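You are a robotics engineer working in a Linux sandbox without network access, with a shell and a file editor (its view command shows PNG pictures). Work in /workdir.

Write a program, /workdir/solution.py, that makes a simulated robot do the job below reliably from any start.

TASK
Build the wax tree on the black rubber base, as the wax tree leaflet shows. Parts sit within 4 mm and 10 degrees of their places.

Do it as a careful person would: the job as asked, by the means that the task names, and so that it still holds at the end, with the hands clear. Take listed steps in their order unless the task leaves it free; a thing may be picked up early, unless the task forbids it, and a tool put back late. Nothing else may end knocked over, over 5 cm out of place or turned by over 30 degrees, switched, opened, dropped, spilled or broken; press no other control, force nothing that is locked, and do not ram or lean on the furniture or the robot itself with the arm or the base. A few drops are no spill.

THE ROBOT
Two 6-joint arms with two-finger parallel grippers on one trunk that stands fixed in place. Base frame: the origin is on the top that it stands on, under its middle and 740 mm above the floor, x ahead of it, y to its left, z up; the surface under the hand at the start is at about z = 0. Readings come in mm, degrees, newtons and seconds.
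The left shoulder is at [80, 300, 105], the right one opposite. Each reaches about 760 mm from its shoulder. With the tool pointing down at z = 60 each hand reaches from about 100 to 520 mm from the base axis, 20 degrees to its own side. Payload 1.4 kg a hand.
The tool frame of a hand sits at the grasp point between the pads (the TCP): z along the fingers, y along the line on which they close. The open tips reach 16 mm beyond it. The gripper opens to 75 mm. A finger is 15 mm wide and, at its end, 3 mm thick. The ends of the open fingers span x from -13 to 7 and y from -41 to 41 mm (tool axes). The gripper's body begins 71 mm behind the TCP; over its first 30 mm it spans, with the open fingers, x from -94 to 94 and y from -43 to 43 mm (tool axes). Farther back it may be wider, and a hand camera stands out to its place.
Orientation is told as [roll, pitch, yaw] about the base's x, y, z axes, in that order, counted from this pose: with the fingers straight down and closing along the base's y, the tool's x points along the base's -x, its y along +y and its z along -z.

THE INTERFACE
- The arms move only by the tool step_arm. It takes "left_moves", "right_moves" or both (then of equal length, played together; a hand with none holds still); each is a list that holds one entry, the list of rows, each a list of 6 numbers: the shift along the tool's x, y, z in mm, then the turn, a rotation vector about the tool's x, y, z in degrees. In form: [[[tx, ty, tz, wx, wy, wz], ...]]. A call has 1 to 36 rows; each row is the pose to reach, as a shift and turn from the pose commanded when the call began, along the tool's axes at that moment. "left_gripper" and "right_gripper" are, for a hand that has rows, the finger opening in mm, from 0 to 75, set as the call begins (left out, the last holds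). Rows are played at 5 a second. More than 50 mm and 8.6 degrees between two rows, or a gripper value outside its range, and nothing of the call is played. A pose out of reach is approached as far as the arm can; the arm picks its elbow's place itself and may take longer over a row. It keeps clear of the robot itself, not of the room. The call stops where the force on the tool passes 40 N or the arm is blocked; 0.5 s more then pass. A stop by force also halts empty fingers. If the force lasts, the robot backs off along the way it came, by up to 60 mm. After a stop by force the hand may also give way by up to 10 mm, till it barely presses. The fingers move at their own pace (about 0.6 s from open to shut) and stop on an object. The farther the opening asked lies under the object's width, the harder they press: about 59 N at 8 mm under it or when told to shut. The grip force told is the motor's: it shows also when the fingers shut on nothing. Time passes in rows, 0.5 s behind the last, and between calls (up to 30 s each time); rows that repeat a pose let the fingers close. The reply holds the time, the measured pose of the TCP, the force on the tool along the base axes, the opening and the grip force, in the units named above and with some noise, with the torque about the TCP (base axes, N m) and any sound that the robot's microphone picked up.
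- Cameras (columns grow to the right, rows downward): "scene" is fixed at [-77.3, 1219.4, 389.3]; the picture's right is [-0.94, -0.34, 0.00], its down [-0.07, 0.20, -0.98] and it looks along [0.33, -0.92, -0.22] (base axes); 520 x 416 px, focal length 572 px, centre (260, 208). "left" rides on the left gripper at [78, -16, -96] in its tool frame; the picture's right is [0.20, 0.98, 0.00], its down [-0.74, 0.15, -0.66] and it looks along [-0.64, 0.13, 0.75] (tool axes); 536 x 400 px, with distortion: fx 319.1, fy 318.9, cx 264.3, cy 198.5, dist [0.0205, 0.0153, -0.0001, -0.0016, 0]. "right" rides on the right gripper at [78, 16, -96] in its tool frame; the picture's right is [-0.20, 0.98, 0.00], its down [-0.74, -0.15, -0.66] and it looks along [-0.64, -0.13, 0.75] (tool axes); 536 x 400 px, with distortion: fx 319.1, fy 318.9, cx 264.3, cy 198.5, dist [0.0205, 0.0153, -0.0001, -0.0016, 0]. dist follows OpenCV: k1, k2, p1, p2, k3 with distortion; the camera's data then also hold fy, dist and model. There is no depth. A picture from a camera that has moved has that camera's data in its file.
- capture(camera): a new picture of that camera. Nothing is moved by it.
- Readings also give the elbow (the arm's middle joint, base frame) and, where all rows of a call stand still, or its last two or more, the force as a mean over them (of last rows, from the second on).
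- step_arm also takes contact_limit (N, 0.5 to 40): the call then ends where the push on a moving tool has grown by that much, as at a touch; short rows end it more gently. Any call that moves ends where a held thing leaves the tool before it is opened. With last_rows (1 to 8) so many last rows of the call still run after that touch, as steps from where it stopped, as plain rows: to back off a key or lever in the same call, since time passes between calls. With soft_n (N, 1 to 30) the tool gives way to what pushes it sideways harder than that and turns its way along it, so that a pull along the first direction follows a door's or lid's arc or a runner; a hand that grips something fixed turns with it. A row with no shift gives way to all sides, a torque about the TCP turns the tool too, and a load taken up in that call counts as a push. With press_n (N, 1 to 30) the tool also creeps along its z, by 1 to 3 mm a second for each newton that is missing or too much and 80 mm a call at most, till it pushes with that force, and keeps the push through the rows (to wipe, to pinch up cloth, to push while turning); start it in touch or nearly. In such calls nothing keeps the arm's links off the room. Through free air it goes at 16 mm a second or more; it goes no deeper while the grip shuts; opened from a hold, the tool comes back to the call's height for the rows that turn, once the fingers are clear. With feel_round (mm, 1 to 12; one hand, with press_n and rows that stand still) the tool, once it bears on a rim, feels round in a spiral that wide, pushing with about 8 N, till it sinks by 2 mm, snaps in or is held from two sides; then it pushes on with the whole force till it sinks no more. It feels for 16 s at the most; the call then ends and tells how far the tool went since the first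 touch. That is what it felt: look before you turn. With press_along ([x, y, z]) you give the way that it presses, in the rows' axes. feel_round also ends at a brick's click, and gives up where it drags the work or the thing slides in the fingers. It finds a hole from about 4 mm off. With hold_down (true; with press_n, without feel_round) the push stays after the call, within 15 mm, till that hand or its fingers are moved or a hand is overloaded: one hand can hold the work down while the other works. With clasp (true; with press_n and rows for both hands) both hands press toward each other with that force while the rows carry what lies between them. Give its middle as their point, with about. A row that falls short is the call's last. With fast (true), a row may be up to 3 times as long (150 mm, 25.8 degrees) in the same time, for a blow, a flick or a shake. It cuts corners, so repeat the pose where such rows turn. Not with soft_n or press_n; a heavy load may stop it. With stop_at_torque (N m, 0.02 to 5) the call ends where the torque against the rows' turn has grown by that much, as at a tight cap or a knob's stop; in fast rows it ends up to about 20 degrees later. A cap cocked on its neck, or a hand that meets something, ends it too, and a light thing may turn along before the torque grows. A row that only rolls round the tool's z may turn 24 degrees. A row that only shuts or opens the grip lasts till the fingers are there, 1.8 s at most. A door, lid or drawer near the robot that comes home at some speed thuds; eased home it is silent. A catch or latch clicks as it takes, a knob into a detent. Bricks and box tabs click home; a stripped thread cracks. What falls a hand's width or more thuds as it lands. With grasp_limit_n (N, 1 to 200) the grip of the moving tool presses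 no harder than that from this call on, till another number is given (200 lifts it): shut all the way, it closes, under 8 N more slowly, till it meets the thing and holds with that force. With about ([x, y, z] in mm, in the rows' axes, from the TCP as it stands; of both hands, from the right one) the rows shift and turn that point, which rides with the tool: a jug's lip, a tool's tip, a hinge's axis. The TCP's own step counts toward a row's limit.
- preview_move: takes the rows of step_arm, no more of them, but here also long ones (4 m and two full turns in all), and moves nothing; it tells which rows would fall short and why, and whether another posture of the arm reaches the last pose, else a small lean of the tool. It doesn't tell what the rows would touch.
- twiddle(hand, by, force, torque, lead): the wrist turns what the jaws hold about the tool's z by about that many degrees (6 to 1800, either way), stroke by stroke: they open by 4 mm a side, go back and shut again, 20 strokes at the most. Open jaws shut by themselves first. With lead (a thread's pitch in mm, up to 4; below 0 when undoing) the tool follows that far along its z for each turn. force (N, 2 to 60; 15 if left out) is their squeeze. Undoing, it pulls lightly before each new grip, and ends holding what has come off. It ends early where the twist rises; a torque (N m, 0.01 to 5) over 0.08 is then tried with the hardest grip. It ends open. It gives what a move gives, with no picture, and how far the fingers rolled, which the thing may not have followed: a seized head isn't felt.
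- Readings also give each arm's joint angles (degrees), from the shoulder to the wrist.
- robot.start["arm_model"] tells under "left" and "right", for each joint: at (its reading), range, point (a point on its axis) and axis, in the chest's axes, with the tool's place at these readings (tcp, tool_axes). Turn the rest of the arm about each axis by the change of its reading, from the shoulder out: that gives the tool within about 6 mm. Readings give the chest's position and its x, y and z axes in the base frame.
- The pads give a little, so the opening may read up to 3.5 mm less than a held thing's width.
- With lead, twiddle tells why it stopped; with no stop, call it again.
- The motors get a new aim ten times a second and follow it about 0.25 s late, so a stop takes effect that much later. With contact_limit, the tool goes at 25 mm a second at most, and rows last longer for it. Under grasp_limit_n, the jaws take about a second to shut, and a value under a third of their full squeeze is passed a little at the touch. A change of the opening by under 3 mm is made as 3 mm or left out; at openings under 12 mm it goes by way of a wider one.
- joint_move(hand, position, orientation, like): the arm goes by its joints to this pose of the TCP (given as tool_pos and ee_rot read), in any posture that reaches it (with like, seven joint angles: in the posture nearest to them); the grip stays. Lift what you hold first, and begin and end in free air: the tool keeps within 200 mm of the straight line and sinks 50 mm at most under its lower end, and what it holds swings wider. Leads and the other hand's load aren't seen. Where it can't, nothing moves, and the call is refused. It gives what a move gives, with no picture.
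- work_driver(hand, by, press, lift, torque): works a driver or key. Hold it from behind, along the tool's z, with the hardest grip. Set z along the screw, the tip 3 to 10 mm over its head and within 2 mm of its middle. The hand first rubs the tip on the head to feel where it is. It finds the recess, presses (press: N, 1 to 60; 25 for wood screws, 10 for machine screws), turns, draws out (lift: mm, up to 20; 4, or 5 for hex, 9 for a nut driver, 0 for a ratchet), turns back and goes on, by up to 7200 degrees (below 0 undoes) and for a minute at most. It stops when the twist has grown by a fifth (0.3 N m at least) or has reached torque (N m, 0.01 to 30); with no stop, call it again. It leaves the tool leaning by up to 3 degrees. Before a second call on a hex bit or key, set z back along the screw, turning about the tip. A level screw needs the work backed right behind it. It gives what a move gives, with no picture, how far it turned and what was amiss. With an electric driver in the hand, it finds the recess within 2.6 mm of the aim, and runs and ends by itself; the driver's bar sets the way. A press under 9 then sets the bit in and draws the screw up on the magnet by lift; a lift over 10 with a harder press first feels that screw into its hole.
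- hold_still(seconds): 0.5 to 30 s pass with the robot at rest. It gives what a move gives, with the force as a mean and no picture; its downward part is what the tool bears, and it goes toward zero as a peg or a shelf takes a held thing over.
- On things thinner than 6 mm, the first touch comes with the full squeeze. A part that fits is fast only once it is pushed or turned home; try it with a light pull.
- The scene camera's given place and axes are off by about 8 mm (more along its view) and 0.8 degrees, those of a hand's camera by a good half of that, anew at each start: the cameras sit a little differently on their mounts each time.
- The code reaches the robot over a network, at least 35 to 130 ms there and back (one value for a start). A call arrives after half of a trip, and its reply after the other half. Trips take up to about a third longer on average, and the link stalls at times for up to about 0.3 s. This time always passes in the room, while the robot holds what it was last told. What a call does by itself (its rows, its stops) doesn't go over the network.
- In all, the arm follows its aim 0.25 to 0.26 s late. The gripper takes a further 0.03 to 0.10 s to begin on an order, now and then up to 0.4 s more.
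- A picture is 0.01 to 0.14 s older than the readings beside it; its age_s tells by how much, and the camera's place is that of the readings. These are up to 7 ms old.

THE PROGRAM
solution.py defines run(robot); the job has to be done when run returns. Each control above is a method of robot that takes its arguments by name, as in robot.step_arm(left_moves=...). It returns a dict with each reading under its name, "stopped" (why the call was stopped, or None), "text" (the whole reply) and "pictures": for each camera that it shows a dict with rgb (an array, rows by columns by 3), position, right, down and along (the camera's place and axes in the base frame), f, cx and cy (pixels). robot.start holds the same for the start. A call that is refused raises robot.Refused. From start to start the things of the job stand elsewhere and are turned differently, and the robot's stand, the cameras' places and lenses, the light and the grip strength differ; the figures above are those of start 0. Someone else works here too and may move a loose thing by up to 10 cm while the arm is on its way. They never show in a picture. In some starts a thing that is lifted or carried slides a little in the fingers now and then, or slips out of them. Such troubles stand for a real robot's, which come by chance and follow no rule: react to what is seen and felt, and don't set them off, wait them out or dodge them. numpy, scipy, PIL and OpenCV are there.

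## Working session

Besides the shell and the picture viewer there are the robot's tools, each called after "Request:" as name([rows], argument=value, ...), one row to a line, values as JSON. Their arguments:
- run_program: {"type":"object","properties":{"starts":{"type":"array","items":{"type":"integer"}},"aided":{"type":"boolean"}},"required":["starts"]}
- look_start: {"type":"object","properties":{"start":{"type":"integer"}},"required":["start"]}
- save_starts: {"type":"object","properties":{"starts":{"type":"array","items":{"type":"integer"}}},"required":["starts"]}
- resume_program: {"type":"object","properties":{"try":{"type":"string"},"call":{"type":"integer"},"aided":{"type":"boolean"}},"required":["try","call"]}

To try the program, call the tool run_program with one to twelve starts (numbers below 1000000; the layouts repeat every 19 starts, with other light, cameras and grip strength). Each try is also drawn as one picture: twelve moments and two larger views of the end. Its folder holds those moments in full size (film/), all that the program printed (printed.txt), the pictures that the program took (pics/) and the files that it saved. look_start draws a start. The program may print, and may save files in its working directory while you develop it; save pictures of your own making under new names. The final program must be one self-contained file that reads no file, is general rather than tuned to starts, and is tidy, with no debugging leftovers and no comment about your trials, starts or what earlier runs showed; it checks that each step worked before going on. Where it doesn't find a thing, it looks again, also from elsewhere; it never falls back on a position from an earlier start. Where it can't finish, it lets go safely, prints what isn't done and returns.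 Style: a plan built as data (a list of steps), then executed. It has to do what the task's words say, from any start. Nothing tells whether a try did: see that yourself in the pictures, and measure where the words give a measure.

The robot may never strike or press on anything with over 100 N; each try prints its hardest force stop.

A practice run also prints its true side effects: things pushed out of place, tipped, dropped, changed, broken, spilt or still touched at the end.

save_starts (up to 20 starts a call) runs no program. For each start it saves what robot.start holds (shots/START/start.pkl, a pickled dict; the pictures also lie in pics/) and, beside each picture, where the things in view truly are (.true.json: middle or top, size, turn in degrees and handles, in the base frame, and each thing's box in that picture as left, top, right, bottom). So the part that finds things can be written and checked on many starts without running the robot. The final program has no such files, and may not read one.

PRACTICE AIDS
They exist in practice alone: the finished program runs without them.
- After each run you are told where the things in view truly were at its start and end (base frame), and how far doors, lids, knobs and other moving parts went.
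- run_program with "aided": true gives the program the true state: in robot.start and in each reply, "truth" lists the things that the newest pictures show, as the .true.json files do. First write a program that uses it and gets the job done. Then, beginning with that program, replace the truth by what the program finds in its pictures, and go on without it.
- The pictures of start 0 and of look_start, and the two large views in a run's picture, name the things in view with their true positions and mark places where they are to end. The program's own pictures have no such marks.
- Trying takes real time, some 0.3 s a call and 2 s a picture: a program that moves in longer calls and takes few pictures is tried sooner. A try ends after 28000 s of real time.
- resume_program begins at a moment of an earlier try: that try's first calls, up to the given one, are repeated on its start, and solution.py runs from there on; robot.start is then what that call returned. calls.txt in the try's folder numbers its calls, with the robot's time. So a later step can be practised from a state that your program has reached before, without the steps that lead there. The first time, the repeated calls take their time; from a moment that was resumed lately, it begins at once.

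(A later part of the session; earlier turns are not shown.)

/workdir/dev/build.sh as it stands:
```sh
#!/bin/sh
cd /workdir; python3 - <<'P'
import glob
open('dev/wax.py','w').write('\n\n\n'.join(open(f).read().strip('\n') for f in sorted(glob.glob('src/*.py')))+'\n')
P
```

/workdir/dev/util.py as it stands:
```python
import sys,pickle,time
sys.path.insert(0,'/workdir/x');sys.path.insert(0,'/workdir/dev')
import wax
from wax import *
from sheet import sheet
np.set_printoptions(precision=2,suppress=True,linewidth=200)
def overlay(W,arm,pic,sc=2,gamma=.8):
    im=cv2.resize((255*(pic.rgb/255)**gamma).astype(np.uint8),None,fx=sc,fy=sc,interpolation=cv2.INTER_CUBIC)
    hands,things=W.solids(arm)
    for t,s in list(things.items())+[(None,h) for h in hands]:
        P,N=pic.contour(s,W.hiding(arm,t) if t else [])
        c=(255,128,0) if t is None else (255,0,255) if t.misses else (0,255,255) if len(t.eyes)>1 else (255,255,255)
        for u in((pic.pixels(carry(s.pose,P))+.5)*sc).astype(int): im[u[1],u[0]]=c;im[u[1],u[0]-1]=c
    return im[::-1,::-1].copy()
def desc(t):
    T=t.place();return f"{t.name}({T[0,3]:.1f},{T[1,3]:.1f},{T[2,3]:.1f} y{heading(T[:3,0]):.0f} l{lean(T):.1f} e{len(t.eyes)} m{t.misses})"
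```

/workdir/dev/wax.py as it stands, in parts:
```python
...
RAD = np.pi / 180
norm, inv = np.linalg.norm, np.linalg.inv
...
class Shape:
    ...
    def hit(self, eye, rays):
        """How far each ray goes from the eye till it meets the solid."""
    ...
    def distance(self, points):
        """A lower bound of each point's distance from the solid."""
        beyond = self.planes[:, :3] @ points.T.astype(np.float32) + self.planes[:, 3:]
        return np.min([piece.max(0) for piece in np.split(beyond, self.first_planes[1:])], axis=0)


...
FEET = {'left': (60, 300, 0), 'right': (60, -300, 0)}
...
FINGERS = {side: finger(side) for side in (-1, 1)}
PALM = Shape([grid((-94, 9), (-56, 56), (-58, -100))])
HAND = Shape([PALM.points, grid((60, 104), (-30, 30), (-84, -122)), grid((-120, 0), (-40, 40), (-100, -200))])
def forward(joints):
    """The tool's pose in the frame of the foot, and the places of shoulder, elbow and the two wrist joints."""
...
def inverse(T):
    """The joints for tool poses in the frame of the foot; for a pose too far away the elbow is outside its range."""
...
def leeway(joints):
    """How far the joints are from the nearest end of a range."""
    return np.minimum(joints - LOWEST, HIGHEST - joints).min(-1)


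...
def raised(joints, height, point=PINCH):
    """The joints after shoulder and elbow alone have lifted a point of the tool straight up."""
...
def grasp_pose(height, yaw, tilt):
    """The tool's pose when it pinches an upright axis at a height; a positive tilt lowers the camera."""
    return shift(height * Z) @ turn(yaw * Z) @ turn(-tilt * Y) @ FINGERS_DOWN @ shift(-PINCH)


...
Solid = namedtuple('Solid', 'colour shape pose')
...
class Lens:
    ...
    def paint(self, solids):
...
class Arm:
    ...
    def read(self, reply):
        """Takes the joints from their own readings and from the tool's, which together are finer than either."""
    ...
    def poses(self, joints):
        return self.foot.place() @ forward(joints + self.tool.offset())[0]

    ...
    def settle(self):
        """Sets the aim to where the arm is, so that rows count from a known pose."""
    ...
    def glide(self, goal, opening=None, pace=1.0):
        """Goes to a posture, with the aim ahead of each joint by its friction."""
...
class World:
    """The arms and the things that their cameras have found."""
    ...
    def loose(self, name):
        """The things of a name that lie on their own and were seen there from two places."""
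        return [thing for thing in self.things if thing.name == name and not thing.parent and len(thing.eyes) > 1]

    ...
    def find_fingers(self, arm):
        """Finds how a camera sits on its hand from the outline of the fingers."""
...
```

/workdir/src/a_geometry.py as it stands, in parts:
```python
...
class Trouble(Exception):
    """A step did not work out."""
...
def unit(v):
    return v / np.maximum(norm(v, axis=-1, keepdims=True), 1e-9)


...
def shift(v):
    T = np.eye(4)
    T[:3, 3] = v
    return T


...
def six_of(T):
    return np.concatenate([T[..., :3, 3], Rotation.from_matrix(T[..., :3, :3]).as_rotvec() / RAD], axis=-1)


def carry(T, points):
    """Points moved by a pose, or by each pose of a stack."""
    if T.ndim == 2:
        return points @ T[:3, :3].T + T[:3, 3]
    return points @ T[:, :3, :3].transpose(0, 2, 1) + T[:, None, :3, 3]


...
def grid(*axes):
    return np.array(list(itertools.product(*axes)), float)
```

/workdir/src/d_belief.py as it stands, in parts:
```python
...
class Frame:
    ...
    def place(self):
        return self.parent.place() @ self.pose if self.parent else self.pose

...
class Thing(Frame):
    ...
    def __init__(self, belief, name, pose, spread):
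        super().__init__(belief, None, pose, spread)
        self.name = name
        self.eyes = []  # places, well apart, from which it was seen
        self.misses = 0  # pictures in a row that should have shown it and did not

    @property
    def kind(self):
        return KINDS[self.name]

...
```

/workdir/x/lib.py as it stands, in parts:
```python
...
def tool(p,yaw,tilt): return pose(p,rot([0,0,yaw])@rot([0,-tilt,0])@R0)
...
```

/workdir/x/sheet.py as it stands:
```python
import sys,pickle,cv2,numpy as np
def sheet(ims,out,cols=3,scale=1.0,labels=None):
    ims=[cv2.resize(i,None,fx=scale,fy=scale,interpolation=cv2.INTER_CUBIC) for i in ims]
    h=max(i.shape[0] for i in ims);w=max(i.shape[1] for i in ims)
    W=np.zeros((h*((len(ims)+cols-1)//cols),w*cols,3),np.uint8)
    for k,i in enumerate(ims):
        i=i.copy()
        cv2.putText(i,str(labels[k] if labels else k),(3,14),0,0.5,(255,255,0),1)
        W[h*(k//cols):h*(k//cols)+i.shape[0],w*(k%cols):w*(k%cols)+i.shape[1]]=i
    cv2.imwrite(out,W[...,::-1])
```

```bash
cd /workdir && cat > src/h_pilot.py <<'E'
# ---------------------------------------------------------------- getting about

def posture(reach, height, yaw, tilt):
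    return inverse(shift(reach * X) @ grasp_pose(height, yaw, tilt))


def view_postures():
    ahead = np.array([posture(*choice) for choice in grid(range(130, 560, 60), range(70, 330, 50), (-50, -25, 0, 25, 50),
                                                           range(-20, 71, 15))])
    ahead = ahead[leeway(ahead) > 4]
    swings = np.random.default_rng(0).uniform(0, 20, len(ahead))
    return np.vstack([ahead + np.outer(swings + first, np.eye(6)[0]) for first in range(-120, 120, 20)])


TUCKED, ALOFT, VIEWS = posture(140, 175, 0, 0), posture(300, 340, 0, 55), view_postures()
MAST = np.array([(-0.25 * z, 0, z, 55) for z in range(20, 500, 60)])
COLUMNS = np.array([(x, y, z, 45) for x, y, _ in FEET.values() for z in (20, 60, 100)])
HAND_BALLS = np.array([(85, 0, -100, 30), (35, 0, -110, 30), (-45, 0, -130, 50), (-85, 0, -166, 45)]
                      + [(x, side * y, z, r) for side in (-1, 1)
                         for x, y, z, r in [(-5, 38, -2, 20), (-20, 35, -45, 40), (-60, 30, -75, 45)]])
TABLE = grid(range(0, 620, 40), range(-480, 740, 40), [20])


class Pilot(World):
    """Moves the arms clear of all things, and points their cameras."""

    CLUTTER = 24  # boards, blocks and bars are no higher
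    LEAFLET_FOOT, LEAFLET_LEAN = 450, 35  # the leaflet stands behind the parts, and no nearer than this
    OTHER_JOB = (280, 420)  # tall things may stand this far ahead, and this far to the right of the base

    def arm_balls(self, arm):
        knots = carry(arm.foot.place(), forward(arm.joints)[1])
        links = np.vstack([np.linspace(a, b, 6) for a, b in zip(knots, knots[1:])])
        return np.r_[np.c_[links, np.full(len(links), 50)], np.c_[carry(arm.tool.place(), HAND_BALLS[:, :3]), HAND_BALLS[:, 3]]]

    def obstacles(self, *skipped):
        sure = [thing for thing in self.things if thing not in skipped and (thing.parent or len(thing.eyes) > 1)]
        return np.vstack([MAST, COLUMNS] + [thing.balls() for thing in sure])

    @staticmethod
    def load_balls(arm):
        if not arm.held:
            return np.zeros((0, 4))
        return np.c_[carry(arm.held.pose, arm.held.kind.balls[:, :3]), arm.held.kind.balls[:, 3]]

    def clearance(self, arm, joints, opening, balls):
        """For each posture, the distance of hand, load and forearm from the nearest of some balls; 60 at the most."""
        local = carry(inv(arm.poses(joints)), balls[:, :3])
        near = (np.abs(local - [-8, 0, -75]) - balls[:, 3:] < [172, 130, 185]).all(-1)
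        points, gaps = local[near], np.full(near.shape, np.inf)
        folded = np.c_[points[:, 0], np.abs(points[:, 1]) - opening / 2, points[:, 2]]
        from_fingers = np.maximum(FINGERS[1].distance(folded), points[:, 2] - 15)
        gaps[near] = np.min([from_fingers, HAND.distance(points)]
                            + [norm(points - ball[:3], axis=1) - ball[3] for ball in self.load_balls(arm)], axis=0)
        _, elbow, pitch, side = np.moveaxis(carry(arm.foot.place(), forward(joints)[1]), 1, 0)
        for knot in side, pitch, (elbow + 2 * pitch) / 3, (2 * elbow + pitch) / 3:
            gaps = np.minimum(gaps, norm(knot[:, None] - balls[:, :3], axis=-1) - 45)
        return np.minimum((gaps - balls[:, 3]).min(1), 60)

    def corners(self, arm, joints, opening):
        fingers = [shape.points + side * opening / 2 * Y for side, shape in FINGERS.items()]
        return carry(arm.poses(joints), np.vstack(fingers + [HAND.points, self.load_balls(arm)[:, :3]]))

    def room(self, corners, reach):
        """How far hands are from where the leaflet and the next job may be, if parts stand as far out as `reach`."""
        x, y, z = np.moveaxis(corners, -1, 0)
        foot = np.maximum(self.LEAFLET_FOOT, np.reshape(reach, (-1, 1)) + 25)
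        leaflet = (foot - x) * np.cos(self.LEAFLET_LEAN * RAD) + z * np.sin(self.LEAFLET_LEAN * RAD)
        base = max([thing.pose[1, 3] for thing in self.loose('base')], default=FEET['left'][1])
        other_job = np.maximum(self.OTHER_JOB[0] - x, y - base + self.OTHER_JOB[1])
        return np.minimum(np.minimum(leaflet, other_job), x + 120).min(-1)

    def route(self, arm, goal, opening, balls):
        """The postures through which the way to a goal is short and clear, and many postures along that way."""
        start = arm.joints

        def drawn(joints, toward, share):
            return joints + share * (toward - joints) * [0, 1, 1, 1, 1, 1]

        routes = [[goal]]
        for toward, share in itertools.product((ALOFT, TUCKED), (0.2, 0.4, 0.7, 1)):
            first, middle, last = (drawn(joints, toward, share) for joints in (start, (start + goal) / 2, goal))
            routes += [[middle, goal], [first, goal], [last, goal], [first, last, goal]]
        ends = np.array([start, goal])
        reach, least = arm.poses(ends)[:, 0, 3].max(), min(self.clearance(arm, ends, opening, balls).min(), 12) - 4
        ways = [np.vstack([np.linspace(a, b, 2 + int(norm((b - a) * [1, 1, 1, 0.7, 0.5, 0.3]) / 2))
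                           for a, b in zip([start] + route, route)]) for route in routes]
        best, best_cost = None, np.inf
        for route, way in sorted(zip(routes, ways), key=lambda pair: len(pair[1])):
            if len(way) >= best_cost:
                break
            clear, corners = self.clearance(arm, way, opening, balls), self.corners(arm, way, opening)
            margins = np.array([clear, corners[..., 2].min(1) - self.CLUTTER, self.room(corners, reach) / 2 + 20])
            cost = len(way) + 5 * len(route) + (np.maximum(28 - margins, 0) ** 2).sum() / 15
            if clear.min() >= least and cost < best_cost:
                best, best_cost = (route, way), cost
        if best is None:
            raise Trouble(f'the {arm.side} arm has no free way')
        return best

    def travel(self, arm, goal, opening=None):
        """Takes an arm to a posture; the other arm makes room first if it is in the way."""
        other, width = self.other(arm), max(arm.opening, opening or 0)
        route, way = self.route(arm, goal, width, self.obstacles(arm.held))
        if self.clearance(arm, np.vstack([way, raised(goal, -50)]), width, self.arm_balls(other)).min() < 35:
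            self.tuck(other)
            route, _ = self.route(arm, goal, width, np.r_[self.obstacles(arm.held), self.arm_balls(other)])
        for joints in route:
            arm.glide(joints, opening)

    def tuck(self, arm):
        balls = np.r_[self.obstacles(arm.held), self.arm_balls(self.other(arm))]
        for joints in self.route(arm, TUCKED, arm.opening, balls)[0]:
            arm.glide(joints)

    @staticmethod
    def sights(arm, views, points, radius):
        """For each posture and point: whether a ball there is in plain view past the open fingers, and the way to it."""
        cameras, lens = arm.poses(views) @ arm.camera.pose, arm.lens
        back = inv(arm.camera.pose)
        hand = [Solid('black', shape, back @ shift(side * 37.5 * Y)) for side, shape in FINGERS.items()]
        free = cv2.distanceTransform(np.pad(1 - lens.paint(hand + [Solid('black', PALM, back)]), 1), cv2.DIST_L2, 3)
        seen = carry(inv(cameras).astype(np.float32), points.astype(np.float32))
        pixels = seen[..., :2] / np.maximum(seen[..., 2:], 1) * lens.focal + lens.centre + 1
        column, row = np.moveaxis(np.clip(pixels, 0, lens.size + 1).astype(int), -1, 0)
        return free[row, column] * seen[..., 2] > radius * lens.focal[0], points - cameras[:, None, :3, 3]

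    def best_view(self, arm, views, merits, balls):
        """The posture of the highest merit that is well clear of all things, and that merit."""
        for batch in np.array_split(np.argsort(-merits)[:1500], 15):
            corners = self.corners(arm, views[batch], 75)
            clear = (self.clearance(arm, views[batch], 75, balls) > 40) & (self.room(corners, 0) > 10)
            for i in batch[clear & (corners[..., 2].min(1) > 85) & (merits[batch] > 0)][:1]:
                return merits[i], views[i]
        return 0, None

    def survey(self, done, near=None, most=45):
        """Looks over the table, first round the known things or near a given point, till `done()` holds."""
        fresh = np.ones(len(TABLE))
        for _ in range(most):
            if done():
                return True
            doubtful = [thing for thing in self.things if len(thing.eyes) < 2 and not thing.parent]
            anchors = [near] if near is not None else [thing.middle() for thing in self.things if thing not in doubtful]
            away = norm(TABLE[:, None] - (anchors or [self.arms[0].tool.place()[:3, 3]]), axis=-1).min(1)
            points = np.vstack([TABLE] + [thing.middle() for thing in doubtful])
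            weights = np.r_[fresh / (1 + (away / 130) ** 4), [3 * 0.5 ** thing.sought for thing in doubtful]]

            def coverage(arm, views):
                plain, ways = self.sights(arm, views, points, 22)
                far = norm(ways, axis=-1)
                return plain * np.clip((420 - far) / 130, 0, 1) * np.clip(-2.5 * ways[..., 2] / far - 0.8, 0, 1)

            options = []
            for arm in self.arms if self.loose('base') else self.arms[:1]:
                stride = norm((VIEWS - arm.joints) * [1, 1, 1, 0.5, 0.5, 0.3], axis=1)
                views, stride = VIEWS[stride > 12][::3], stride[stride > 12][::3]
                merits = coverage(arm, views) @ weights / (1 + (stride / 70) ** 2) * (arm.held is None)
                options.append((*self.best_view(arm, views, merits, self.obstacles()), arm))
            merit, view, arm = max(options, key=lambda option: option[0])
            if not merit:
                break
            self.travel(arm, view, 75)
            self.look(arm, explore=True)
            covered = coverage(arm, arm.joints[None])[0]
            fresh *= 1 - 0.8 * covered[:len(TABLE)]
            for thing, share in zip(doubtful, covered[len(TABLE):]):
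                thing.sought += 2 * share
        return done()

    def watch(self, arm, point):
        """Brings the other arm's camera to where it sees a point from the side. Gives that arm, or None."""
        other = self.other(arm)
        views = np.vstack([other.joints, VIEWS])
        plain, ways = (a[:, 0] for a in self.sights(other, views, point[None], 42))
        far, sight = norm(ways, axis=1), unit(point - arm.camera.place()[:3, 3])
        merits = plain * norm(np.cross(unit(ways), sight), axis=1) ** 2 / np.maximum(far, 220)
        solids = arm.solids() + [Solid('', thing.kind.shape, thing.place()) for thing in self.things if thing is not arm.held]
        for spot in point, point + 12 * Z:
            hidden = np.zeros(plain.sum(), bool)
            for _, shape, pose in solids:
                hidden |= np.isfinite(shape.hit(carry(inv(pose), spot), -unit(ways[plain]) @ pose[:3, :3]))
            merits[plain] *= 1 - 0.5 * hidden
        merits /= 1 + norm(views - other.joints, axis=1) ** 0.5 / 25
        merit, view = self.best_view(other, views, merits, np.r_[self.obstacles(), self.arm_balls(arm)])
        if merit and norm(view - other.joints) > 0:
            balls = np.r_[self.obstacles(), self.arm_balls(arm)]
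            for joints in self.route(other, view, 75, balls)[0]:
                other.glide(joints, 75)
        return other if merit else None
E
python3 - <<'E'
s=open('/workdir/src/d_belief.py').read()
s=s.replace('''should have shown it and did not
''','''should have shown it and did not
        self.sought = 0  # how often a camera was pointed at it to make sure of it
''')
open('/workdir/src/d_belief.py','w').write(s)
E
cat >> dev/util.py <<'E'
class Rec:
    """robot proxy that counts calls and logs replies"""
    def __init__(s,robot):
        s._r=robot;s.start=robot.start;s.Refused=robot.Refused;s.n=0;s.last=robot.start;s.log=[];s.t0=time.time();s.truth=None
    def __getattr__(s,name):
        if name.startswith('_'): raise AttributeError(name)
        def f(**k):
            s.n+=1;r=getattr(s._r,name)(**k)
            if name!='capture': s.last=r
            else: s.truth=r.get('truth')
            ex={a:b for a,b in r.items() if not a.startswith(('left_','right_','chest','truth','pictures','text','time_s')) and b}
            if ex: print('   !!',s.n,name,ex)
            return r
        return f
    def __getstate__(s): return {'n':s.n}
def snap(W,arm,tag):
    cv2.imwrite(f'o_{W.robot.n:04d}_{arm.side[0]}_{tag}.jpg',overlay(W,arm,W.lastpic)[...,::-1],[1,92])
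_cap=World.capture
def cap(s,arm):
    World.lastpic=_cap(s,arm);return World.lastpic
World.capture=cap
def save(W,extra=None):
    pickle.dump((W,extra),open(f'ck_{W.robot.n}.pkl','wb'));print('CHECKPOINT',W.robot.n)
def load(path,R):
    W,extra=pickle.load(open(path,'rb'));R.n=W.robot.n;W.robot=R
    for a in W.arms: a.robot=R
    return W,extra
E
dev/build.sh; cat > solution.py <<'E'
import sys; sys.path.insert(0,'/workdir/dev')
from util import *
NEED=dict(base=1,button=1,wheel=3,star=1,ring=5,crescent=5,drop=5)
def run(robot):
    R=Rec(robot);W=Pilot(R)
    ol=World.look
    def look(s,arm,explore=False):
        before=list(s.things);seen=ol(s,arm,explore)
        print(R.n,R.last['time_s'],f'{time.time()-R.t0:.0f}s',arm.side,arm.tool.place()[:3,3].round(),arm.joints-arm.aim,len(seen),'NEW',[desc(t) for t in W.things if t not in before],'LOST',[desc(t) for t in before if t not in W.things],'MISS',[t.name for t in W.things if t.misses])
        snap(s,arm,'');return seen
    World.look=look
    for a in W.arms:
        a.settle();print(W.find_fingers(a));W.look(a,True)
    print(W.survey(lambda:all(len(W.loose(k))>=n for k,n in NEED.items())))
    for t in W.things: print(desc(t))
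    save(W)
E
cd dev; python3 -c "
from util import *
print(TUCKED,ALOFT,len(VIEWS))"
```

```text
[  0.   -17.64 105.84  91.8    0.     0.  ] [  0.   -19.99  82.88  62.12   0.     0.  ] 9288
```

Request:
run_program(starts=[19])

```text
start 19: the program ran to its end; ended at 63 s after 37 calls; force stops 0; side effects: none; picture: runs/012_start19/film.png
truly, at the start (base frame, mm): rubber sprue base middle [385.0, 41.0, 13.0], turned 142.0 degrees; wax sprue button middle [147.0, 178.0, 21.0], turned -57.0 degrees; wax runner wheel middle [281.0, 267.0, 29.0], turned -57.0 degrees; wax ring pattern middle [292.0, -172.0, 24.0], turned -96.0 degrees; wax ring pattern middle [338.0, -177.0, 24.0], turned -96.0 degrees; wax ring pattern middle [384.0, -181.0, 24.0], turned -96.0 degrees; wax ring pattern middle [430.0, -186.0, 24.0], turned -96.0 degrees; wax ring pattern middle [475.0, -190.0, 24.0], turned -96.0 degrees; wax runner wheel middle [416.0, 433.0, 29.0], turned -86.0 degrees; wax crescent pattern middle [297.0, -122.0, 20.0], turned -96.0 degrees; wax crescent pattern middle [343.0, -127.0, 20.0], turned -96.0 degrees; wax crescent pattern middle [389.0, -132.0, 20.0], turned -96.0 degrees; wax crescent pattern middle [435.0, -136.0, 20.0], turned -96.0 degrees; wax crescent pattern middle [480.0, -141.0, 20.0], turned -96.0 degrees; wax runner wheel middle [419.0, 335.0, 29.0], turned -81.0 degrees; wax drop pattern middle [244.0, 166.0, 24.0], turned -87.0 degrees
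truly, at the end (base frame, mm): rubber sprue base middle [385.0, 41.0, 13.0], turned 142.0 degrees; wax sprue button middle [147.0, 178.0, 21.0], turned -57.0 degrees; wax runner wheel middle [281.0, 267.0, 29.0], turned -57.0 degrees; wax ring pattern middle [292.0, -172.0, 24.0], turned -96.0 degrees; wax ring pattern middle [338.0, -177.0, 24.0], turned -96.0 degrees; wax ring pattern middle [384.0, -181.0, 24.0], turned -96.0 degrees; wax ring pattern middle [430.0, -186.0, 24.0], turned -96.0 degrees; wax ring pattern middle [475.0, -190.0, 24.0], turned -96.0 degrees; wax runner wheel middle [416.0, 433.0, 29.0], turned -86.0 degrees; wax crescent pattern middle [297.0, -122.0, 20.0], turned -96.0 degrees; wax crescent pattern middle [343.0, -127.0, 20.0], turned -96.0 degrees; wax crescent pattern middle [389.0, -132.0, 20.0], turned -96.0 degrees; wax crescent pattern middle [435.0, -136.0, 20.0], turned -96.0 degrees; wax crescent pattern middle [480.0, -141.0, 20.0], turned -96.0 degrees; wax runner wheel middle [419.0, 335.0, 29.0], turned -81.0 degrees; wax drop pattern middle [244.0, 166.0, 24.0], turned -87.0 degrees
's z of": [40.0, -60.0]}
   !! 22 step_arm {"right joints allow a turn about the tool's z of": [150.0, -90.0]}
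23 37.7 34s right [359. -86. 124.] [-0.07 -0.04  0.03  0.28 -0.1   0.4 ] 8 NEW [] LOST [] MISS []
   !! 24 step_arm {"right joints allow a turn about the tool's z of": [120.0, -120.0]}
25 41.0 37s right [ 216. -188.  126.] [ 0.07  0.34 -0.36  0.22  0.17 -0.53] 6 NEW [] LOST [] MISS []
   !! 26 step_arm {"left joints allow a turn about the tool's z of": [90.0, -160.0]}
27 44.4 40s left [241. 240. 131.] [-11.11   8.58  -7.25  -4.62   0.21  11.01] 8 NEW ['button(153.2,177.7,0.0 y-0 l0.0 e1 m0)'] LOST [] MISS []
   !! 28 step_arm {"left joints allow a turn about the tool's z of": [130.0, -130.0]}
29 48.1 43s left [159. 181. 131.] [ 0.31  1.88 -0.8  -5.06 -2.59 22.6 ] 4 NEW ['drop(249.1,164.2,5.0 y91 l0.0 e1 m0)'] LOST [] MISS []
   !! 30 step_arm {"left joints allow a turn about the tool's z of": [110.0, -150.0]}
31 51.2 46s left [165. 178. 127.] [-5.02  2.88 -2.03 -3.2   2.07 16.89] 8 NEW [] LOST [] MISS []
   !! 32 step_arm {"left joints allow a turn about the tool's z of": [150.0, -90.0]}
33 55.7 49s left [125. 110. 125.] [-7.85  1.05 -1.02 -1.48  2.82 14.39] 4 NEW [] LOST [] MISS []
   !! 34 step_arm {"right joints allow a turn about the tool's z of": [90.0, -150.0]}
35 60.1 53s right [ 415. -224.  174.] [ 0.14  0.    0.22  0.24  0.17 -0.34] 1 NEW ['ring(477.7,-194.8,5.0 y83 l0.0 e1 m0)'] LOST ['crescent(443.8,-323.2,5.0 y-1 l0.0 e1 m1)'] MISS []
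   !! 36 step_arm {"right joints allow a turn about the tool's z of": [90.0, -150.0]}
37 63.0 56s right [ 441. -117.  124.] [-0.05 -0.05  0.24  0.35  0.3   0.09] 4 NEW [] LOST [] MISS []
True
wheel(427.5,430.4,-0.0 y21 l0.1 e4 m0)
wheel(429.0,332.8,-0.0 y26 l0.0 e5 m0)
drop(433.4,173.4,5.0 y91 l0.1 e6 m0)
ring(385.8,-184.6,5.0 y83 l0.1 e3 m0)
ring(431.6,-189.8,5.1 y83 l0.3 e5 m0)
wheel(290.0,266.2,0.0 y51 l0.1 e8 m0)
star(347.5,345.6,0.0 y39 l0.0 e4 m0)
drop(387.4,171.0,5.1 y92 l0.2 e6 m0)
drop(295.4,166.4,5.0 y92 l0.1 e6 m0)
drop(341.5,168.7,5.0 y91 l0.0 e4 m0)
base(389.9,38.0,-0.0 y-0 l0.1 e9 m0)
crescent(299.8,-124.5,5.0 y84 l0.1 e4 m0)
ring(294.1,-174.3,4.9 y84 l0.2 e4 m0)
crescent(345.7,-129.7,5.0 y84 l0.1 e4 m0)
crescent(391.5,-134.8,5.0 y84 l0.0 e4 m0)
crescent(437.3,-139.9,5.0 y84 l0.1 e5 m0)
crescent(483.3,-145.0,5.0 y83 l0.0 e4 m0)
ring(339.9,-179.4,5.0 y83 l0.1 e3 m0)
button(153.1,177.6,0.0 y-0 l0.1 e4 m0)
drop(249.2,164.1,5.0 y91 l0.1 e3 m0)
ring(477.7,-194.8,5.0 y84 l0.1 e2 m0)
CHECKPOINT 37
```

```bash
cd /workdir/runs/012_start19 && grep -v '!!' printed.txt | cut -c1-200 | head -24; sed -n 24,34p calls.txt | cut -c1-900; ls
```

```text
True
3 0.8 2s left [405. 295. 114.] [-0.03  0.01 -0.   -0.01 -0.01 -0.01] 0 NEW ['wheel(437.2,433.5,-0.0 y17 l0.0 e1 m0)', 'wheel(432.8,336.4,0.0 y22 l0.0 e1 m0)', 'drop(426.0,176.4,5.0 y88 l0.1 e1 m0)'] L
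False
6 2.5 5s right [ 401. -291.  119.] [ 0.07  0.01 -0.01 -0.01 -0.01 -0.01] 0 NEW ['ring(396.9,-181.1,5.0 y82 l0.0 e1 m0)', 'ring(443.0,-187.4,5.0 y82 l0.0 e1 m0)'] LOST [] MISS []
8 6.4 8s left [373. 361. 128.] [-0.2   0.5  -0.12  0.14  0.01 -0.48] 2 NEW ['wheel(294.9,267.2,0.0 y51 l0.0 e1 m0)', 'star(352.0,346.8,0.0 y39 l0.0 e1 m0)', 'drop(392.8,172.0,5.0 y93 l0.0 e1 m0)'] LOS
10 9.3 10s left [302. 392. 130.] [-0.44  0.09  0.11  0.18  0.15 -0.18] 4 NEW [] LOST [] MISS []
12 12.6 13s left [240. 220. 129.] [ 0.08  0.06  0.02  0.11 -0.03  0.47] 5 NEW ['drop(296.0,166.5,5.0 y91 l0.0 e1 m0)', 'drop(342.2,168.8,5.0 y90 l0.0 e1 m0)'] LOST [] MISS []
14 16.3 17s left [300. 218. 129.] [ 0.13  0.21  0.21 -0.04  0.09 -0.46] 5 NEW ['base(391.8,38.3,0.0 y-0 l0.0 e1 m0)'] LOST [] MISS []
16 19.1 19s left [315. 119. 179.] [ 0.07  0.35 -0.04  0.02  0.06  0.32] 3 NEW ['crescent(301.8,-124.0,5.0 y84 l0.0 e1 m0)', 'ring(296.6,-173.3,5.0 y85 l0.0 e1 m0)'] LOST [] MISS []
18 23.8 24s right [ 365. -242.  174.] [-0.02  0.36  0.1   0.08 -0.17  0.32] 5 NEW ['crescent(445.5,-323.2,5.0 y-1 l0.0 e1 m0)', 'crescent(346.4,-129.5,5.0 y84 l0.1 e1 m0)', 'crescent(392.8,-134.2,5.0 
20 29.7 28s right [ 326. -141.  124.] [-0.08  0.13  0.05 -0.    0.02 -0.3 ] 10 NEW [] LOST [] MISS []
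23 37.7 34s right [359. -86. 124.] [-0.07 -0.04  0.03  0.28 -0.1   0.4 ] 8 NEW [] LOST [] MISS []
25 41.0 37s right [ 216. -188.  126.] [ 0.07  0.34 -0.36  0.22  0.17 -0.53] 6 NEW [] LOST [] MISS []
27 44.4 40s left [241. 240. 131.] [-11.11   8.58  -7.25  -4.62   0.21  11.01] 8 NEW ['button(153.2,177.7,0.0 y-0 l0.0 e1 m0)'] LOST [] MISS []
29 48.1 43s left [159. 181. 131.] [ 0.31  1.88 -0.8  -5.06 -2.59 22.6 ] 4 NEW ['drop(249.1,164.2,5.0 y91 l0.0 e1 m0)'] LOST [] MISS []
31 51.2 46s left [165. 178. 127.] [-5.02  2.88 -2.03 -3.2   2.07 16.89] 8 NEW [] LOST [] MISS []
33 55.7 49s left [125. 110. 125.] [-7.85  1.05 -1.02 -1.48  2.82 14.39] 4 NEW [] LOST [] MISS []
35 60.1 53s right [ 415. -224.  174.] [ 0.14  0.    0.22  0.24  0.17 -0.34] 1 NEW ['ring(477.7,-194.8,5.0 y83 l0.0 e1 m0)'] LOST ['crescent(443.8,-323.2,5.0 y-1 l0.0 e1 m1)'] MISS []
37 63.0 56s right [ 441. -117.  124.] [-0.05 -0.05  0.24  0.35  0.3   0.09] 4 NEW [] LOST [] MISS []
True
wheel(427.5,430.4,-0.0 y21 l0.1 e4 m0)
wheel(429.0,332.8,-0.0 y26 l0.0 e5 m0)
drop(433.4,173.4,5.0 y91 l0.1 e6 m0)
ring(385.8,-184.6,5.0 y83 l0.1 e3 m0)
24 41.0 s step_arm
25 41.1 s capture
26 44.4 s step_arm
27 44.4 s capture
28 48.1 s step_arm
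29 48.1 s capture
30 51.2 s step_arm
31 51.2 s capture
32 55.7 s step_arm
33 55.7 s capture
34 60.1 s step_arm
calls.txt
ck_37.pkl
film
film.png
o_0003_l_.jpg
o_0006_r_.jpg
o_0008_l_.jpg
o_0010_l_.jpg
o_0012_l_.jpg
o_0014_l_.jpg
o_0016_l_.jpg
o_0018_r_.jpg
o_0020_r_.jpg
o_0023_r_.jpg
o_0025_r_.jpg
o_0027_l_.jpg
o_0029_l_.jpg
o_0031_l_.jpg
o_0033_l_.jpg
o_0035_r_.jpg
o_0037_r_.jpg
pics
printed.txt
solution.py
```

View /workdir/runs/012_start19/film.png

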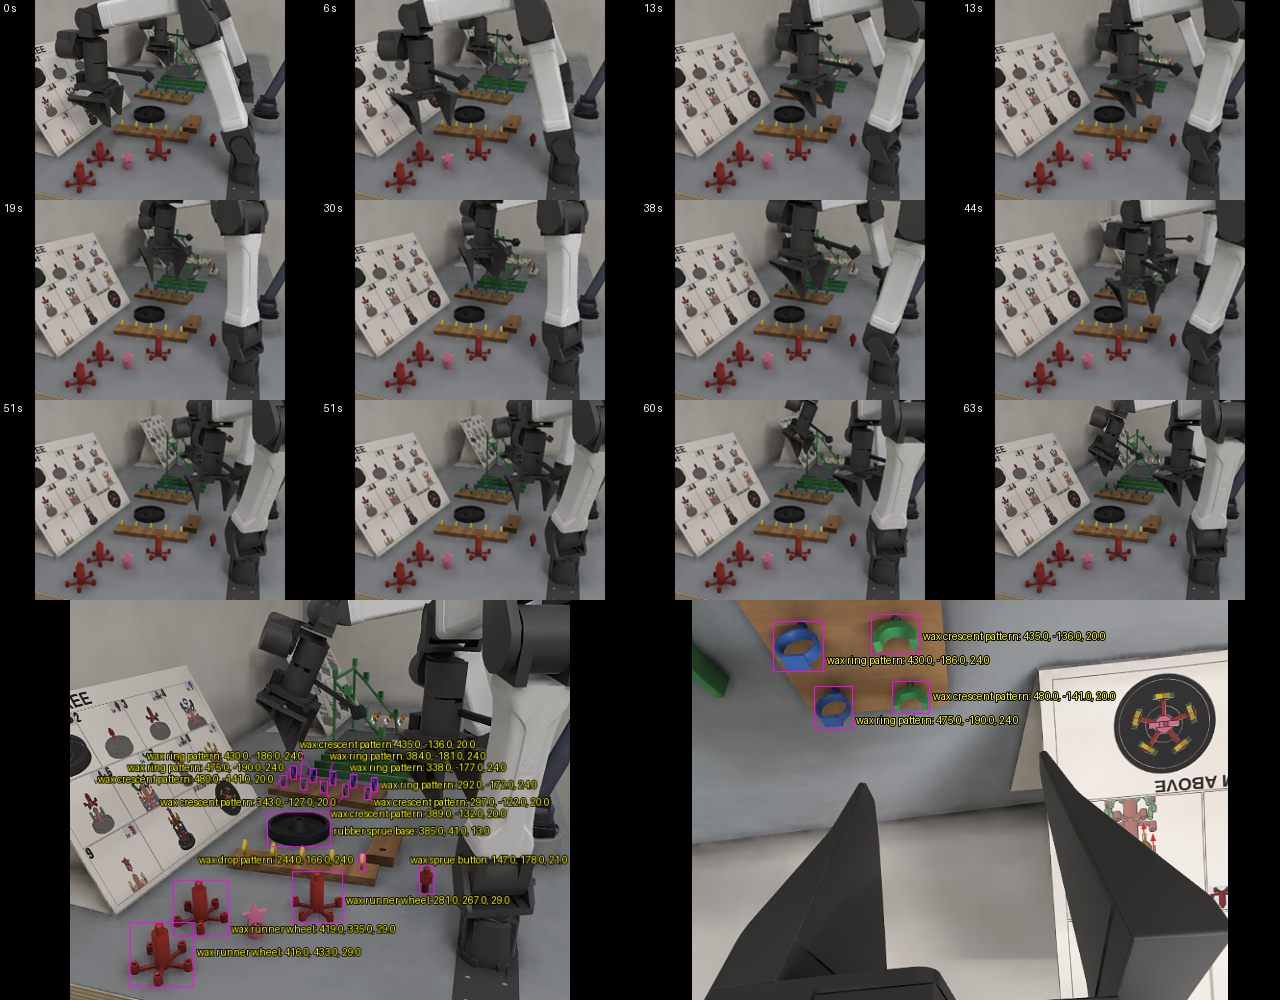

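```bash
cd /workdir && sed -i "s/if not a.startswith(('left_','right_','chest'/if not a.startswith(('left','right','chest'/" dev/util.py && cat > solution.py <<'E'
import sys; sys.path.insert(0,'/workdir/dev')
from util import *
def run(robot):
    R=Rec(robot);W=Pilot(R);a=W.arms[0];a.settle();a.glide(posture(300,150,0,10))
    rng=np.random.default_rng(0);out=[]
    while len(out)<500:
        c=rng.uniform([70,15,-110,-45],[280,220,110,40]);q=posture(*c)
        if leeway(q)<2: continue
        rows=six_of(inv(forward(a.aim)[0])@forward(np.linspace(a.aim,q,3)[1:])[0]).tolist()
        r=robot.preview_move(left_moves=[rows]);out.append((c,q,r['text']))
        if len(out)<8: print(c,q,r)
    pickle.dump(out,open('log.pkl','wb'));print(time.time()-R.t0)
E
```

```text
(no output)
```

Request:
run_program(starts=[19], aided=true)

```text
start 19: the program ran to its end; ended at 30 s after 502 calls; force stops 0; side effects: none; picture: runs/013_start19/film.png
truly, at the start (base frame, mm): rubber sprue base middle [385.0, 41.0, 13.0], turned 142.0 degrees; wax sprue button middle [147.0, 178.0, 21.0], turned -57.0 degrees; wax runner wheel middle [281.0, 267.0, 29.0], turned -57.0 degrees; wax ring pattern middle [292.0, -172.0, 24.0], turned -96.0 degrees; wax ring pattern middle [338.0, -177.0, 24.0], turned -96.0 degrees; wax ring pattern middle [384.0, -181.0, 24.0], turned -96.0 degrees; wax ring pattern middle [430.0, -186.0, 24.0], turned -96.0 degrees; wax ring pattern middle [475.0, -190.0, 24.0], turned -96.0 degrees; wax runner wheel middle [416.0, 433.0, 29.0], turned -86.0 degrees; wax crescent pattern middle [297.0, -122.0, 20.0], turned -96.0 degrees; wax crescent pattern middle [343.0, -127.0, 20.0], turned -96.0 degrees; wax crescent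 pattern middle [389.0, -132.0, 20.0], turned -96.0 degrees; wax crescent pattern middle [435.0, -136.0, 20.0], turned -96.0 degrees; wax crescent pattern middle [480.0, -141.0, 20.0], turned -96.0 degrees; wax runner wheel middle [419.0, 335.0, 29.0], turned -81.0 degrees; wax drop pattern middle [244.0, 166.0, 24.0], turned -87.0 degrees
truly, at the end (base frame, mm): rubber sprue base middle [385.0, 41.0, 13.0], turned 142.0 degrees; wax sprue button middle [147.0, 178.0, 21.0], turned -57.0 degrees; wax runner wheel middle [281.0, 267.0, 29.0], turned -57.0 degrees; wax ring pattern middle [292.0, -172.0, 24.0], turned -96.0 degrees; wax ring pattern middle [338.0, -177.0, 24.0], turned -96.0 degrees; wax ring pattern middle [384.0, -181.0, 24.0], turned -96.0 degrees; wax ring pattern middle [430.0, -186.0, 24.0], turned -96.0 degrees; wax ring pattern middle [475.0, -190.0, 24.0], turned -96.0 degrees; wax runner wheel middle [416.0, 433.0, 29.0], turned -86.0 degrees; wax crescent pattern middle [297.0, -122.0, 20.0], turned -96.0 degrees; wax crescent pattern middle [343.0, -127.0, 20.0], turned -96.0 degrees; wax crescent pattern middle [389.0, -132.0, 20.0], turned -96.0 degrees; wax crescent pattern middle [435.0, -136.0, 20.0], turned -96.0 degrees; wax crescent pattern middle [480.0, -141.0, 20.0], turned -96.0 degrees; wax runner wheel middle [419.0, 335.0, 29.0], turned -81.0 degrees; wax drop pattern middle [244.0, 166.0, 24.0], turned -87.0 degrees
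': {}}
[254.06  27.01 -36.05 -32.23] [-12.02  35.63  92.25  82.04  12.55  20.67] {'stopped': None, 'text': 'every row is in reach', 'every row is in reach': '', 'truth': [{'name': 'rubber sprue base', 'centre': [385.0, 41.0, 13.0], 'size': [110.0, 110.0, 26.0], 'yaw': 142.0, 'tilt': 0, 'foot_top_z': [0.0, 26.0]}, {'name': 'wax sprue button', 'centre': [147.0, 178.0, 21.0], 'size': [19.0, 19.0, 41.0], 'yaw': -57.0, 'tilt': 0, 'foot_top_z': [0.0, 41.0]}, {'name': 'wax runner wheel', 'centre': [281.0, 267.0, 29.0], 'size': [68.0, 66.0, 57.0], 'yaw': -57.0, 'tilt': 0, 'foot_top_z': [0.0, 57.0]}, {'name': 'wax ring pattern', 'centre': [292.0, -172.0, 24.0], 'size': [21.0, 8.0, 38.0], 'yaw': -96.0, 'tilt': 0, 'foot_top_z': [5.0, 43.0]}, {'name': 'wax ring pattern', 'centre': [338.0, -177.0, 24.0], 'size': [21.0, 8.0, 38.0], 'yaw': -96.0, 'tilt': 0, 'foot_top_z': [5.0, 43.0]}, {'name': 'wax ring pattern', 'centre': [384.0, -181.0, 24.0], 'size': [21.0, 8.0, 38.0], 'yaw': -96.0, 'tilt': 0, 'foot_top_z': [5.0, 43.0]}, {'name': 'wax ring pattern', 'centre': [430.0, -186.0, 24.0], 'size': [21.0, 8.0, 38.0], 'yaw': -96.0, 'tilt': 0, 'foot_top_z': [5.0, 43.0]}, {'name': 'wax ring pattern', 'centre': [475.0, -190.0, 24.0], 'size': [21.0, 8.0, 38.0], 'yaw': -96.0, 'tilt': 0, 'foot_top_z': [5.0, 43.0]}, {'name': 'wax runner wheel', 'centre': [416.0, 433.0, 29.0], 'size': [68.0, 66.0, 57.0], 'yaw': -86.0, 'tilt': 0, 'foot_top_z': [0.0, 57.0]}, {'name': 'wax crescent pattern', 'centre': [297.0, -122.0, 20.0], 'size': [22.0, 6.0, 30.0], 'yaw': -96.0, 'tilt': 0, 'foot_top_z': [5.0, 35.0]}, {'name': 'wax crescent pattern', 'centre': [343.0, -127.0, 20.0], 'size': [22.0, 6.0, 30.0], 'yaw': -96.0, 'tilt': 0, 'foot_top_z': [5.0, 35.0]}, {'name': 'wax crescent pattern', 'centre': [389.0, -132.0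, 20.0], 'size': [22.0, 6.0, 30.0], 'yaw': -96.0, 'tilt': 0, 'foot_top_z': [5.0, 35.0]}, {'name': 'wax crescent pattern', 'centre': [435.0, -136.0, 20.0], 'size': [22.0, 6.0, 30.0], 'yaw': -96.0, 'tilt': 0, 'foot_top_z': [5.0, 35.0]}, {'name': 'wax crescent pattern', 'centre': [480.0, -141.0, 20.0], 'size': [22.0, 6.0, 30.0], 'yaw': -96.0, 'tilt': 0, 'foot_top_z': [5.0, 35.0]}, {'name': 'wax runner wheel', 'centre': [419.0, 335.0, 29.0], 'size': [68.0, 66.0, 57.0], 'yaw': -81.0, 'tilt': 0, 'foot_top_z': [0.0, 57.0]}, {'name': 'wax drop pattern', 'centre': [244.0, 166.0, 24.0], 'size': [17.0, 6.0, 37.0], 'yaw': -87.0, 'tilt': 0, 'foot_top_z': [5.0, 42.0]}], 'pictures': {}}
44.799126863479614
```

```bash
cd /workdir/dev && cat > t.py <<'E'
from util import *
import re,collections
L=pickle.load(open('../runs/013_start19/log.pkl','rb'))
for k,v in collections.Counter(re.sub(r'-?[\d.]+','#',t) for c,q,t in L).most_common(8): print(v,k[:400])
Q=np.array([q for c,q,t in L]);bad=np.array([t!='every row is in reach' for c,q,t in L])
T,K=forward(Q)
def seg(p,a,b):
    t=np.clip(((p-a)*(b-a)).sum(-1)/((b-a)**2).sum(-1),0,1)[...,None];return norm(p-a-t*(b-a),axis=-1)
cam=carry(T,np.array([[86,-16,-105.]]))[:,0]
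d=seg(cam,K[:,0],K[:,1]);d2=seg(cam,K[:,0]*[0,0,1],K[:,0]*0);d3=norm(T[:,:2,3],axis=1)
for i in np.argsort(d)[:260:4]: print(int(bad[i]),d[i].round(),d2[i].round(),d3[i].round(),L[i][0].round(),Q[i].round(),re.findall(r'[\d.]+',L[i][2])[:5])
print([ (d[i].round(),d3[i].round(),L[i][0].round(),Q[i].round()) for i in np.flatnonzero(bad&(d>80))])
E
python3 t.py | cut -c1-1500
```

```text
423 every row is in reach
39 left hand would fall short: row # (row #: the arm would meet the robot's body; short by # mm and # degrees; no clear posture reaches the last pose from here; it does with the tool turned by [#, #, #] degrees about the base axes)
38 left hand would fall short: row # (row #: the arm would meet the robot's body; short by # mm and # degrees; no clear posture reaches the last pose from here)
1 15.0 36.0 119.0 [122.  55. -12.  16.] [  1. -43. 145.  62.  -4.  12.] ['2', '2', '53.0', '3.0', '16.0']
1 28.0 40.0 108.0 [114.  99. -13.  40.] [ 26. -67. 144.  71. -24.  32.] ['2', '2', '45.0', '8.0', '11.0']
1 35.0 100.0 85.0 [ 85.  84. -13.  -4.] [ -5. -29. 134.  79.   1.   8.] ['2', '2', '22.0', '2.0', '29.0']
1 39.0 90.0 80.0 [ 76.  24. -45. -37.] [-29.   8. 138.  70.   9.  13.] ['2', '2', '22.0', '6.0', '1.0']
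1 41.0 60.0 188.0 [194.  70.  -4.  33.] [  2. -42. 146.  44.  -3.   4.] ['2', '2', '19.0', '3.0', '8.0']
1 44.0 56.0 159.0 [164.  75.   6.  28.] [ -2. -44. 143.  54.   4.  -7.] ['2', '2', '16.0', '2.0', '2.0']
1 47.0 112.0 88.0 [87. 87.  4. -9.] [  2. -23. 132.  80.  -0.  -2.] ['2', '2', '3.0', '0.0', '1.0']
0 51.0 112.0 102.0 [103.  96.  -0.  -3.] [ -0. -26. 129.  79.   0.   0.] []
0 55.0 139.0 100.0 [ 97.  90. -26. -24.] [-14.  -7. 126.  85.   5.  11.] []
0 58.0 93.0 95.0 [96. 74. 19.  2.] [  5. -33. 137.  74.   0. -14.] []
1 62.0 66.0 136.0 [140.  16. -35.  26.] [ 11. -44. 155.  50. -18.  43.] ['2', '2', '49.0', '9.0', '11.0']
1 64.0 104.0 77.0 [ 80. 107. -33.  16.] [  3. -49. 134.  82.  -9.  35.] ['2', '2', '11.0', '2.0']
0 67.0 145.0 121.0 [118.  64. -28. -34.] [-15.   9. 123.  82.   7.  11.] []
0 68.0 124.0 136.0 [136.  92.  -1.  -5.] [ -0. -16. 124.  76.   0.   1.] []
0 69.0 113.0 105.0 [111. 181.  -2.  39.] [  5. -59. 123.  77.  -5.   6.] []
0 72.0 93.0 102.0 [106. 116. -31.  26.] [ 15. -50. 133.  78. -18.  43.] []
0 73.0 90.0 192.0 [196.  45. -30.  28.] [  8. -32. 145.  44. -17.  34.] []
0 76.0 139.0 91.0 [ 87.  49.  45. -43.] [ 29.  12. 131.  79. -11. -12.] []
1 78.0 84.0 121.0 [125.  40. -43.  40.] [ 38. -48. 153.  67. -39.  78.] ['2', '2', '20.0', '6.0', '2.0']
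0 79.0 98.0 215.0 [220.  49. -23.  32.] [  8. -31. 145.  37. -16.  27.] []
0 80.0 150.0 121.0 [124. 159.   3.  12.] [  0. -33. 117.  84.   1.  -3.] []
0 81.0 153.0 94.0 [ 99. 205.  -2.  33.] [  3. -51. 113.  86.  -3.   5.] []
0 83.0 99.0 213.0 [220. 126.  -7.  38.] [  4. -39. 134.  48.  -7.   8.] []
1 84.0 115.0 79.0 [ 79.  54. -90. -17.] [-49. -29. 145.  77.  11.  39.] ['2', '2', '41.0', '17.0']
0 86.0 102.0 168.0 [170.  32. -39.   5.] [ -5. -17. 137.  55.  -3.  34.] []
0 89.0 107.0 219.0 [223.  68.  -2.  22.] [  0. -22. 133.  47.  -1.   2.] []
0 89.0 148.0 117.0 [115.  88. -61. -21.] [-29. -12. 129.  81.  11.  31.] []
1 90.0 141.0 87.0 [ 86.  94. -74. -13.] [-35. -28. 134.  84.   8.  38.] ['2', '2', '21.0', '8.0']
0 93.0 179.0 175.0 [174. 109.  -7. -14.] [ -2.   1. 109.  84.   1.   4.] []
1 96.0 131.0 106.0 [106.  66. -76. -17.] [-35. -21. 138.  76.  11.  40.] ['2', '2', '8.0', '3.0', '3.0']
1 99.0 134.0 78.0 [ 79.  55.  98. -31.] [ 64. -16. 146.  77. -17. -30.] ['2', '2', '39.0', '19.0']
0 101.0 117.0 126.0 [131. 136.  26.  28.] [-12. -46. 129.  75.  17. -35.] []
0 103.0 200.0 199.0 [197. 107. -13. -17.] [ -4.   9. 102.  86.   3.   8.] []
0 104.0 167.0 167.0 [168. 132.  14.   1.] [  3. -15. 113.  80.   0. -11.] []
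0 105.0 160.0 140.0 [137.  53.  38. -28.] [ 18.   7. 123.  76.  -9. -18.] []
0 106.0 124.0 227.0 [232. 115. -20.  31.] [  6. -28. 128.  51. -13.  22.] []
0 109.0 142.0 198.0 [201. 128. -24.  17.] [  1. -22. 119.  67.  -7.  25.] []
0 110.0 153.0 140.0 [139.  70. -68. -21.] [-28.  -8. 130.  75.  13.  38.] []
0 111.0 129.0 111.0 [113. 109. -56.  16.] [  3. -40. 131.  80. -14.  58.] []
0 114.0 188.0 154.0 [153. 118. -55. -17.] [-20.  -7. 116.  85.  10.  34.] []
1 115.0 162.0 101.0 [102.  76. 106. -41.] [ 67. -10. 143.  81. -25. -32.] ['2', '2', '19.0', '13.0']
0 116.0 165.0 185.0 [189. 184.   7.  24.] [ -1. -29. 111.  74.   3.  -8.] []
1 118.0 133.0 128.0 [131.  63.  53.  31.] [-23. -41. 144.  69.  30. -73.] ['2', '2', '3.0', '1.0', '12.0']
1 118.0 129.0 109.0 [110.  77. -69.  22.] [ 13. -41. 139.  78. -21.  81.] ['2', '2', '15.0', '5.0']
0 119.0 185.0 171.0 [171. 128. -45.  -6.] [-12. -10. 113.  83.   3.  34.] []
0 120.0 187.0 191.0 [190.  81.  21. -16.] [  7.   7. 110.  79.  -4. -14.] []
0 122.0 151.0 123.0 [123.  21.  94. -41.] [ 53.   7. 143.  64. -26. -34.] []
0 123.0 155.0 150.0 [152. 124.  34.  10.] [  2. -27. 122.  76.   5. -32.] []
0 125.0 194.0 159.0 [158.  95. -80. -35.] [-37.   1. 124.  83.  24.  38.] []
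1 125.0 148.0 91.0 [90. 72. 76. -9.] [ 32. -31. 139.  78.  -6. -44.] ['2', '2', '24.0', '9.0']
1 128.0 157.0 104.0 [104. 111. -74.   2.] [-17. -35. 129.  84.  -2.  58.] ['2', '2', '6.0', '2.0']
0 130.0 212.0 214.0 [217. 185.  10.  11.] [  0. -11.  98.  82.   2.  -9.] []
0 131.0 172.0 188.0 [189. 101. -49.  -1.] [ -9. -11. 118.  73.   1.  40.] []
0 131.0 204.0 188.0 [185.  26.  35. -37.] [ 15.  27. 110.  78. -12. -16.] []
0 134.0 148.0 162.0 [164.  83. -61.  14.] [  1. -27. 131.  68. -13.  61.] []
0 134.0 149.0 129.0 [131. 101. -71.  30.] [ 22. -33. 132.  83. -30.  93.] []
0 136.0 152.0 235.0 [241. 148.  17.  36.] [ -7. -30. 124.  52.  14. -20.] []
0 136.0 176.0 251.0 [252.  80.   2.   6.] [  0.   0. 112.  62.   0.  -2.] []
0 137.0 154.0 219.0 [222.  45. -48.  17.] [  2. -14. 132.  51. -13.  49.] []
0 139.0 190.0 253.0 [253.  72. -21.  -2.] [ -3.   7. 107.  67.   1.  17.] []
0 140.0 243.0 257.0 [254.  27. -36. -32.] [-12.  36.  92.  82.  13.  21.] []
0 142.0 242.0 244.0 [242.  97. -45. -21.] [-13.  17.  96.  85.  11.  30.] []
0 144.0 173.0 127.0 [129. 141.  49.  12.] [  2. -32. 121.  83.   9. -46.] []
0 145.0 225.0 215.0 [213.  60.  36. -27.] [ 13.  20. 104.  81. -10. -21.] []
1 147.0 156.0 84.0 [84. 66. 94.  1.] [ 27. -43. 143.  80.   0. -67.] ['2', '2', '41.0', '17.0']
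[(np.float64(99.0), np.float64(78.0), array([ 79.,  55.,  98., -31.]), array([ 64., -16., 146.,  77., -17., -30.])), (np.float64(103.0), np.float64(121.0), array([124.,  47.,  47.,  27.]), array([-17., -45., 148.,  65.,  24., -61.])), (np.float64(149.0), np.float64(88.0), array([88., 81., 94., -5.]), array([ 35., -39., 139.,  83.,  -4., -59.])), (np.float64(90.0), np.float64(73.0), array([ 75.,  53., -57.,  17.]), array([  7., -52., 147.,  78., -15.,  63.])), (np.float64(118.0), np.float64(95.0), array([95., 66., 67., -7.]), array([ 26., -30., 140.,  76.,  -4., -41.])), (np.float64(106.0), np.float64(98.0), array([101.,  33.,  52.,  28.]), array([-26., -49., 152.,  70.,  27., -76.])), (np.float64(114.0), np.float64(116.0), array([118.,  22., -70.,  21.]), array([ 11., -38., 150.,  64., -20.,  80.])), (np.float64(123.0), np.float64(88.0), array([90., 65., 67., 26.]), array([-26., -45., 144.,  83.,  26., -93.])), (np.float64(90.0), np.float64(87.0), array([ 86.,  94., -74., -13.]), array([-35., -28., 134.,  84.,   8.,  38.])), (np.float64(161.0), np.float64(102.0), array([101.,  34., 104.,  12.]), array([   4.,  -40.,  148.,   74.,   12., -100.])), (np.float64(84.0), np.float64(79.0), array([ 79.,  54., -90., -17.]), array([-49., -29., 145.,  77.,  11.,  39.])), (np.float64(107.0), np.float64(74.0), array([ 74.,  63.,  82., -15.]), array([ 45., -30., 143.,  79.,  -9., -36.])), (np.float64(116.0), np.float64(101.0), array([101.,  26.,  73., -11.]), array([ 31., -23., 147.,  65.,
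```

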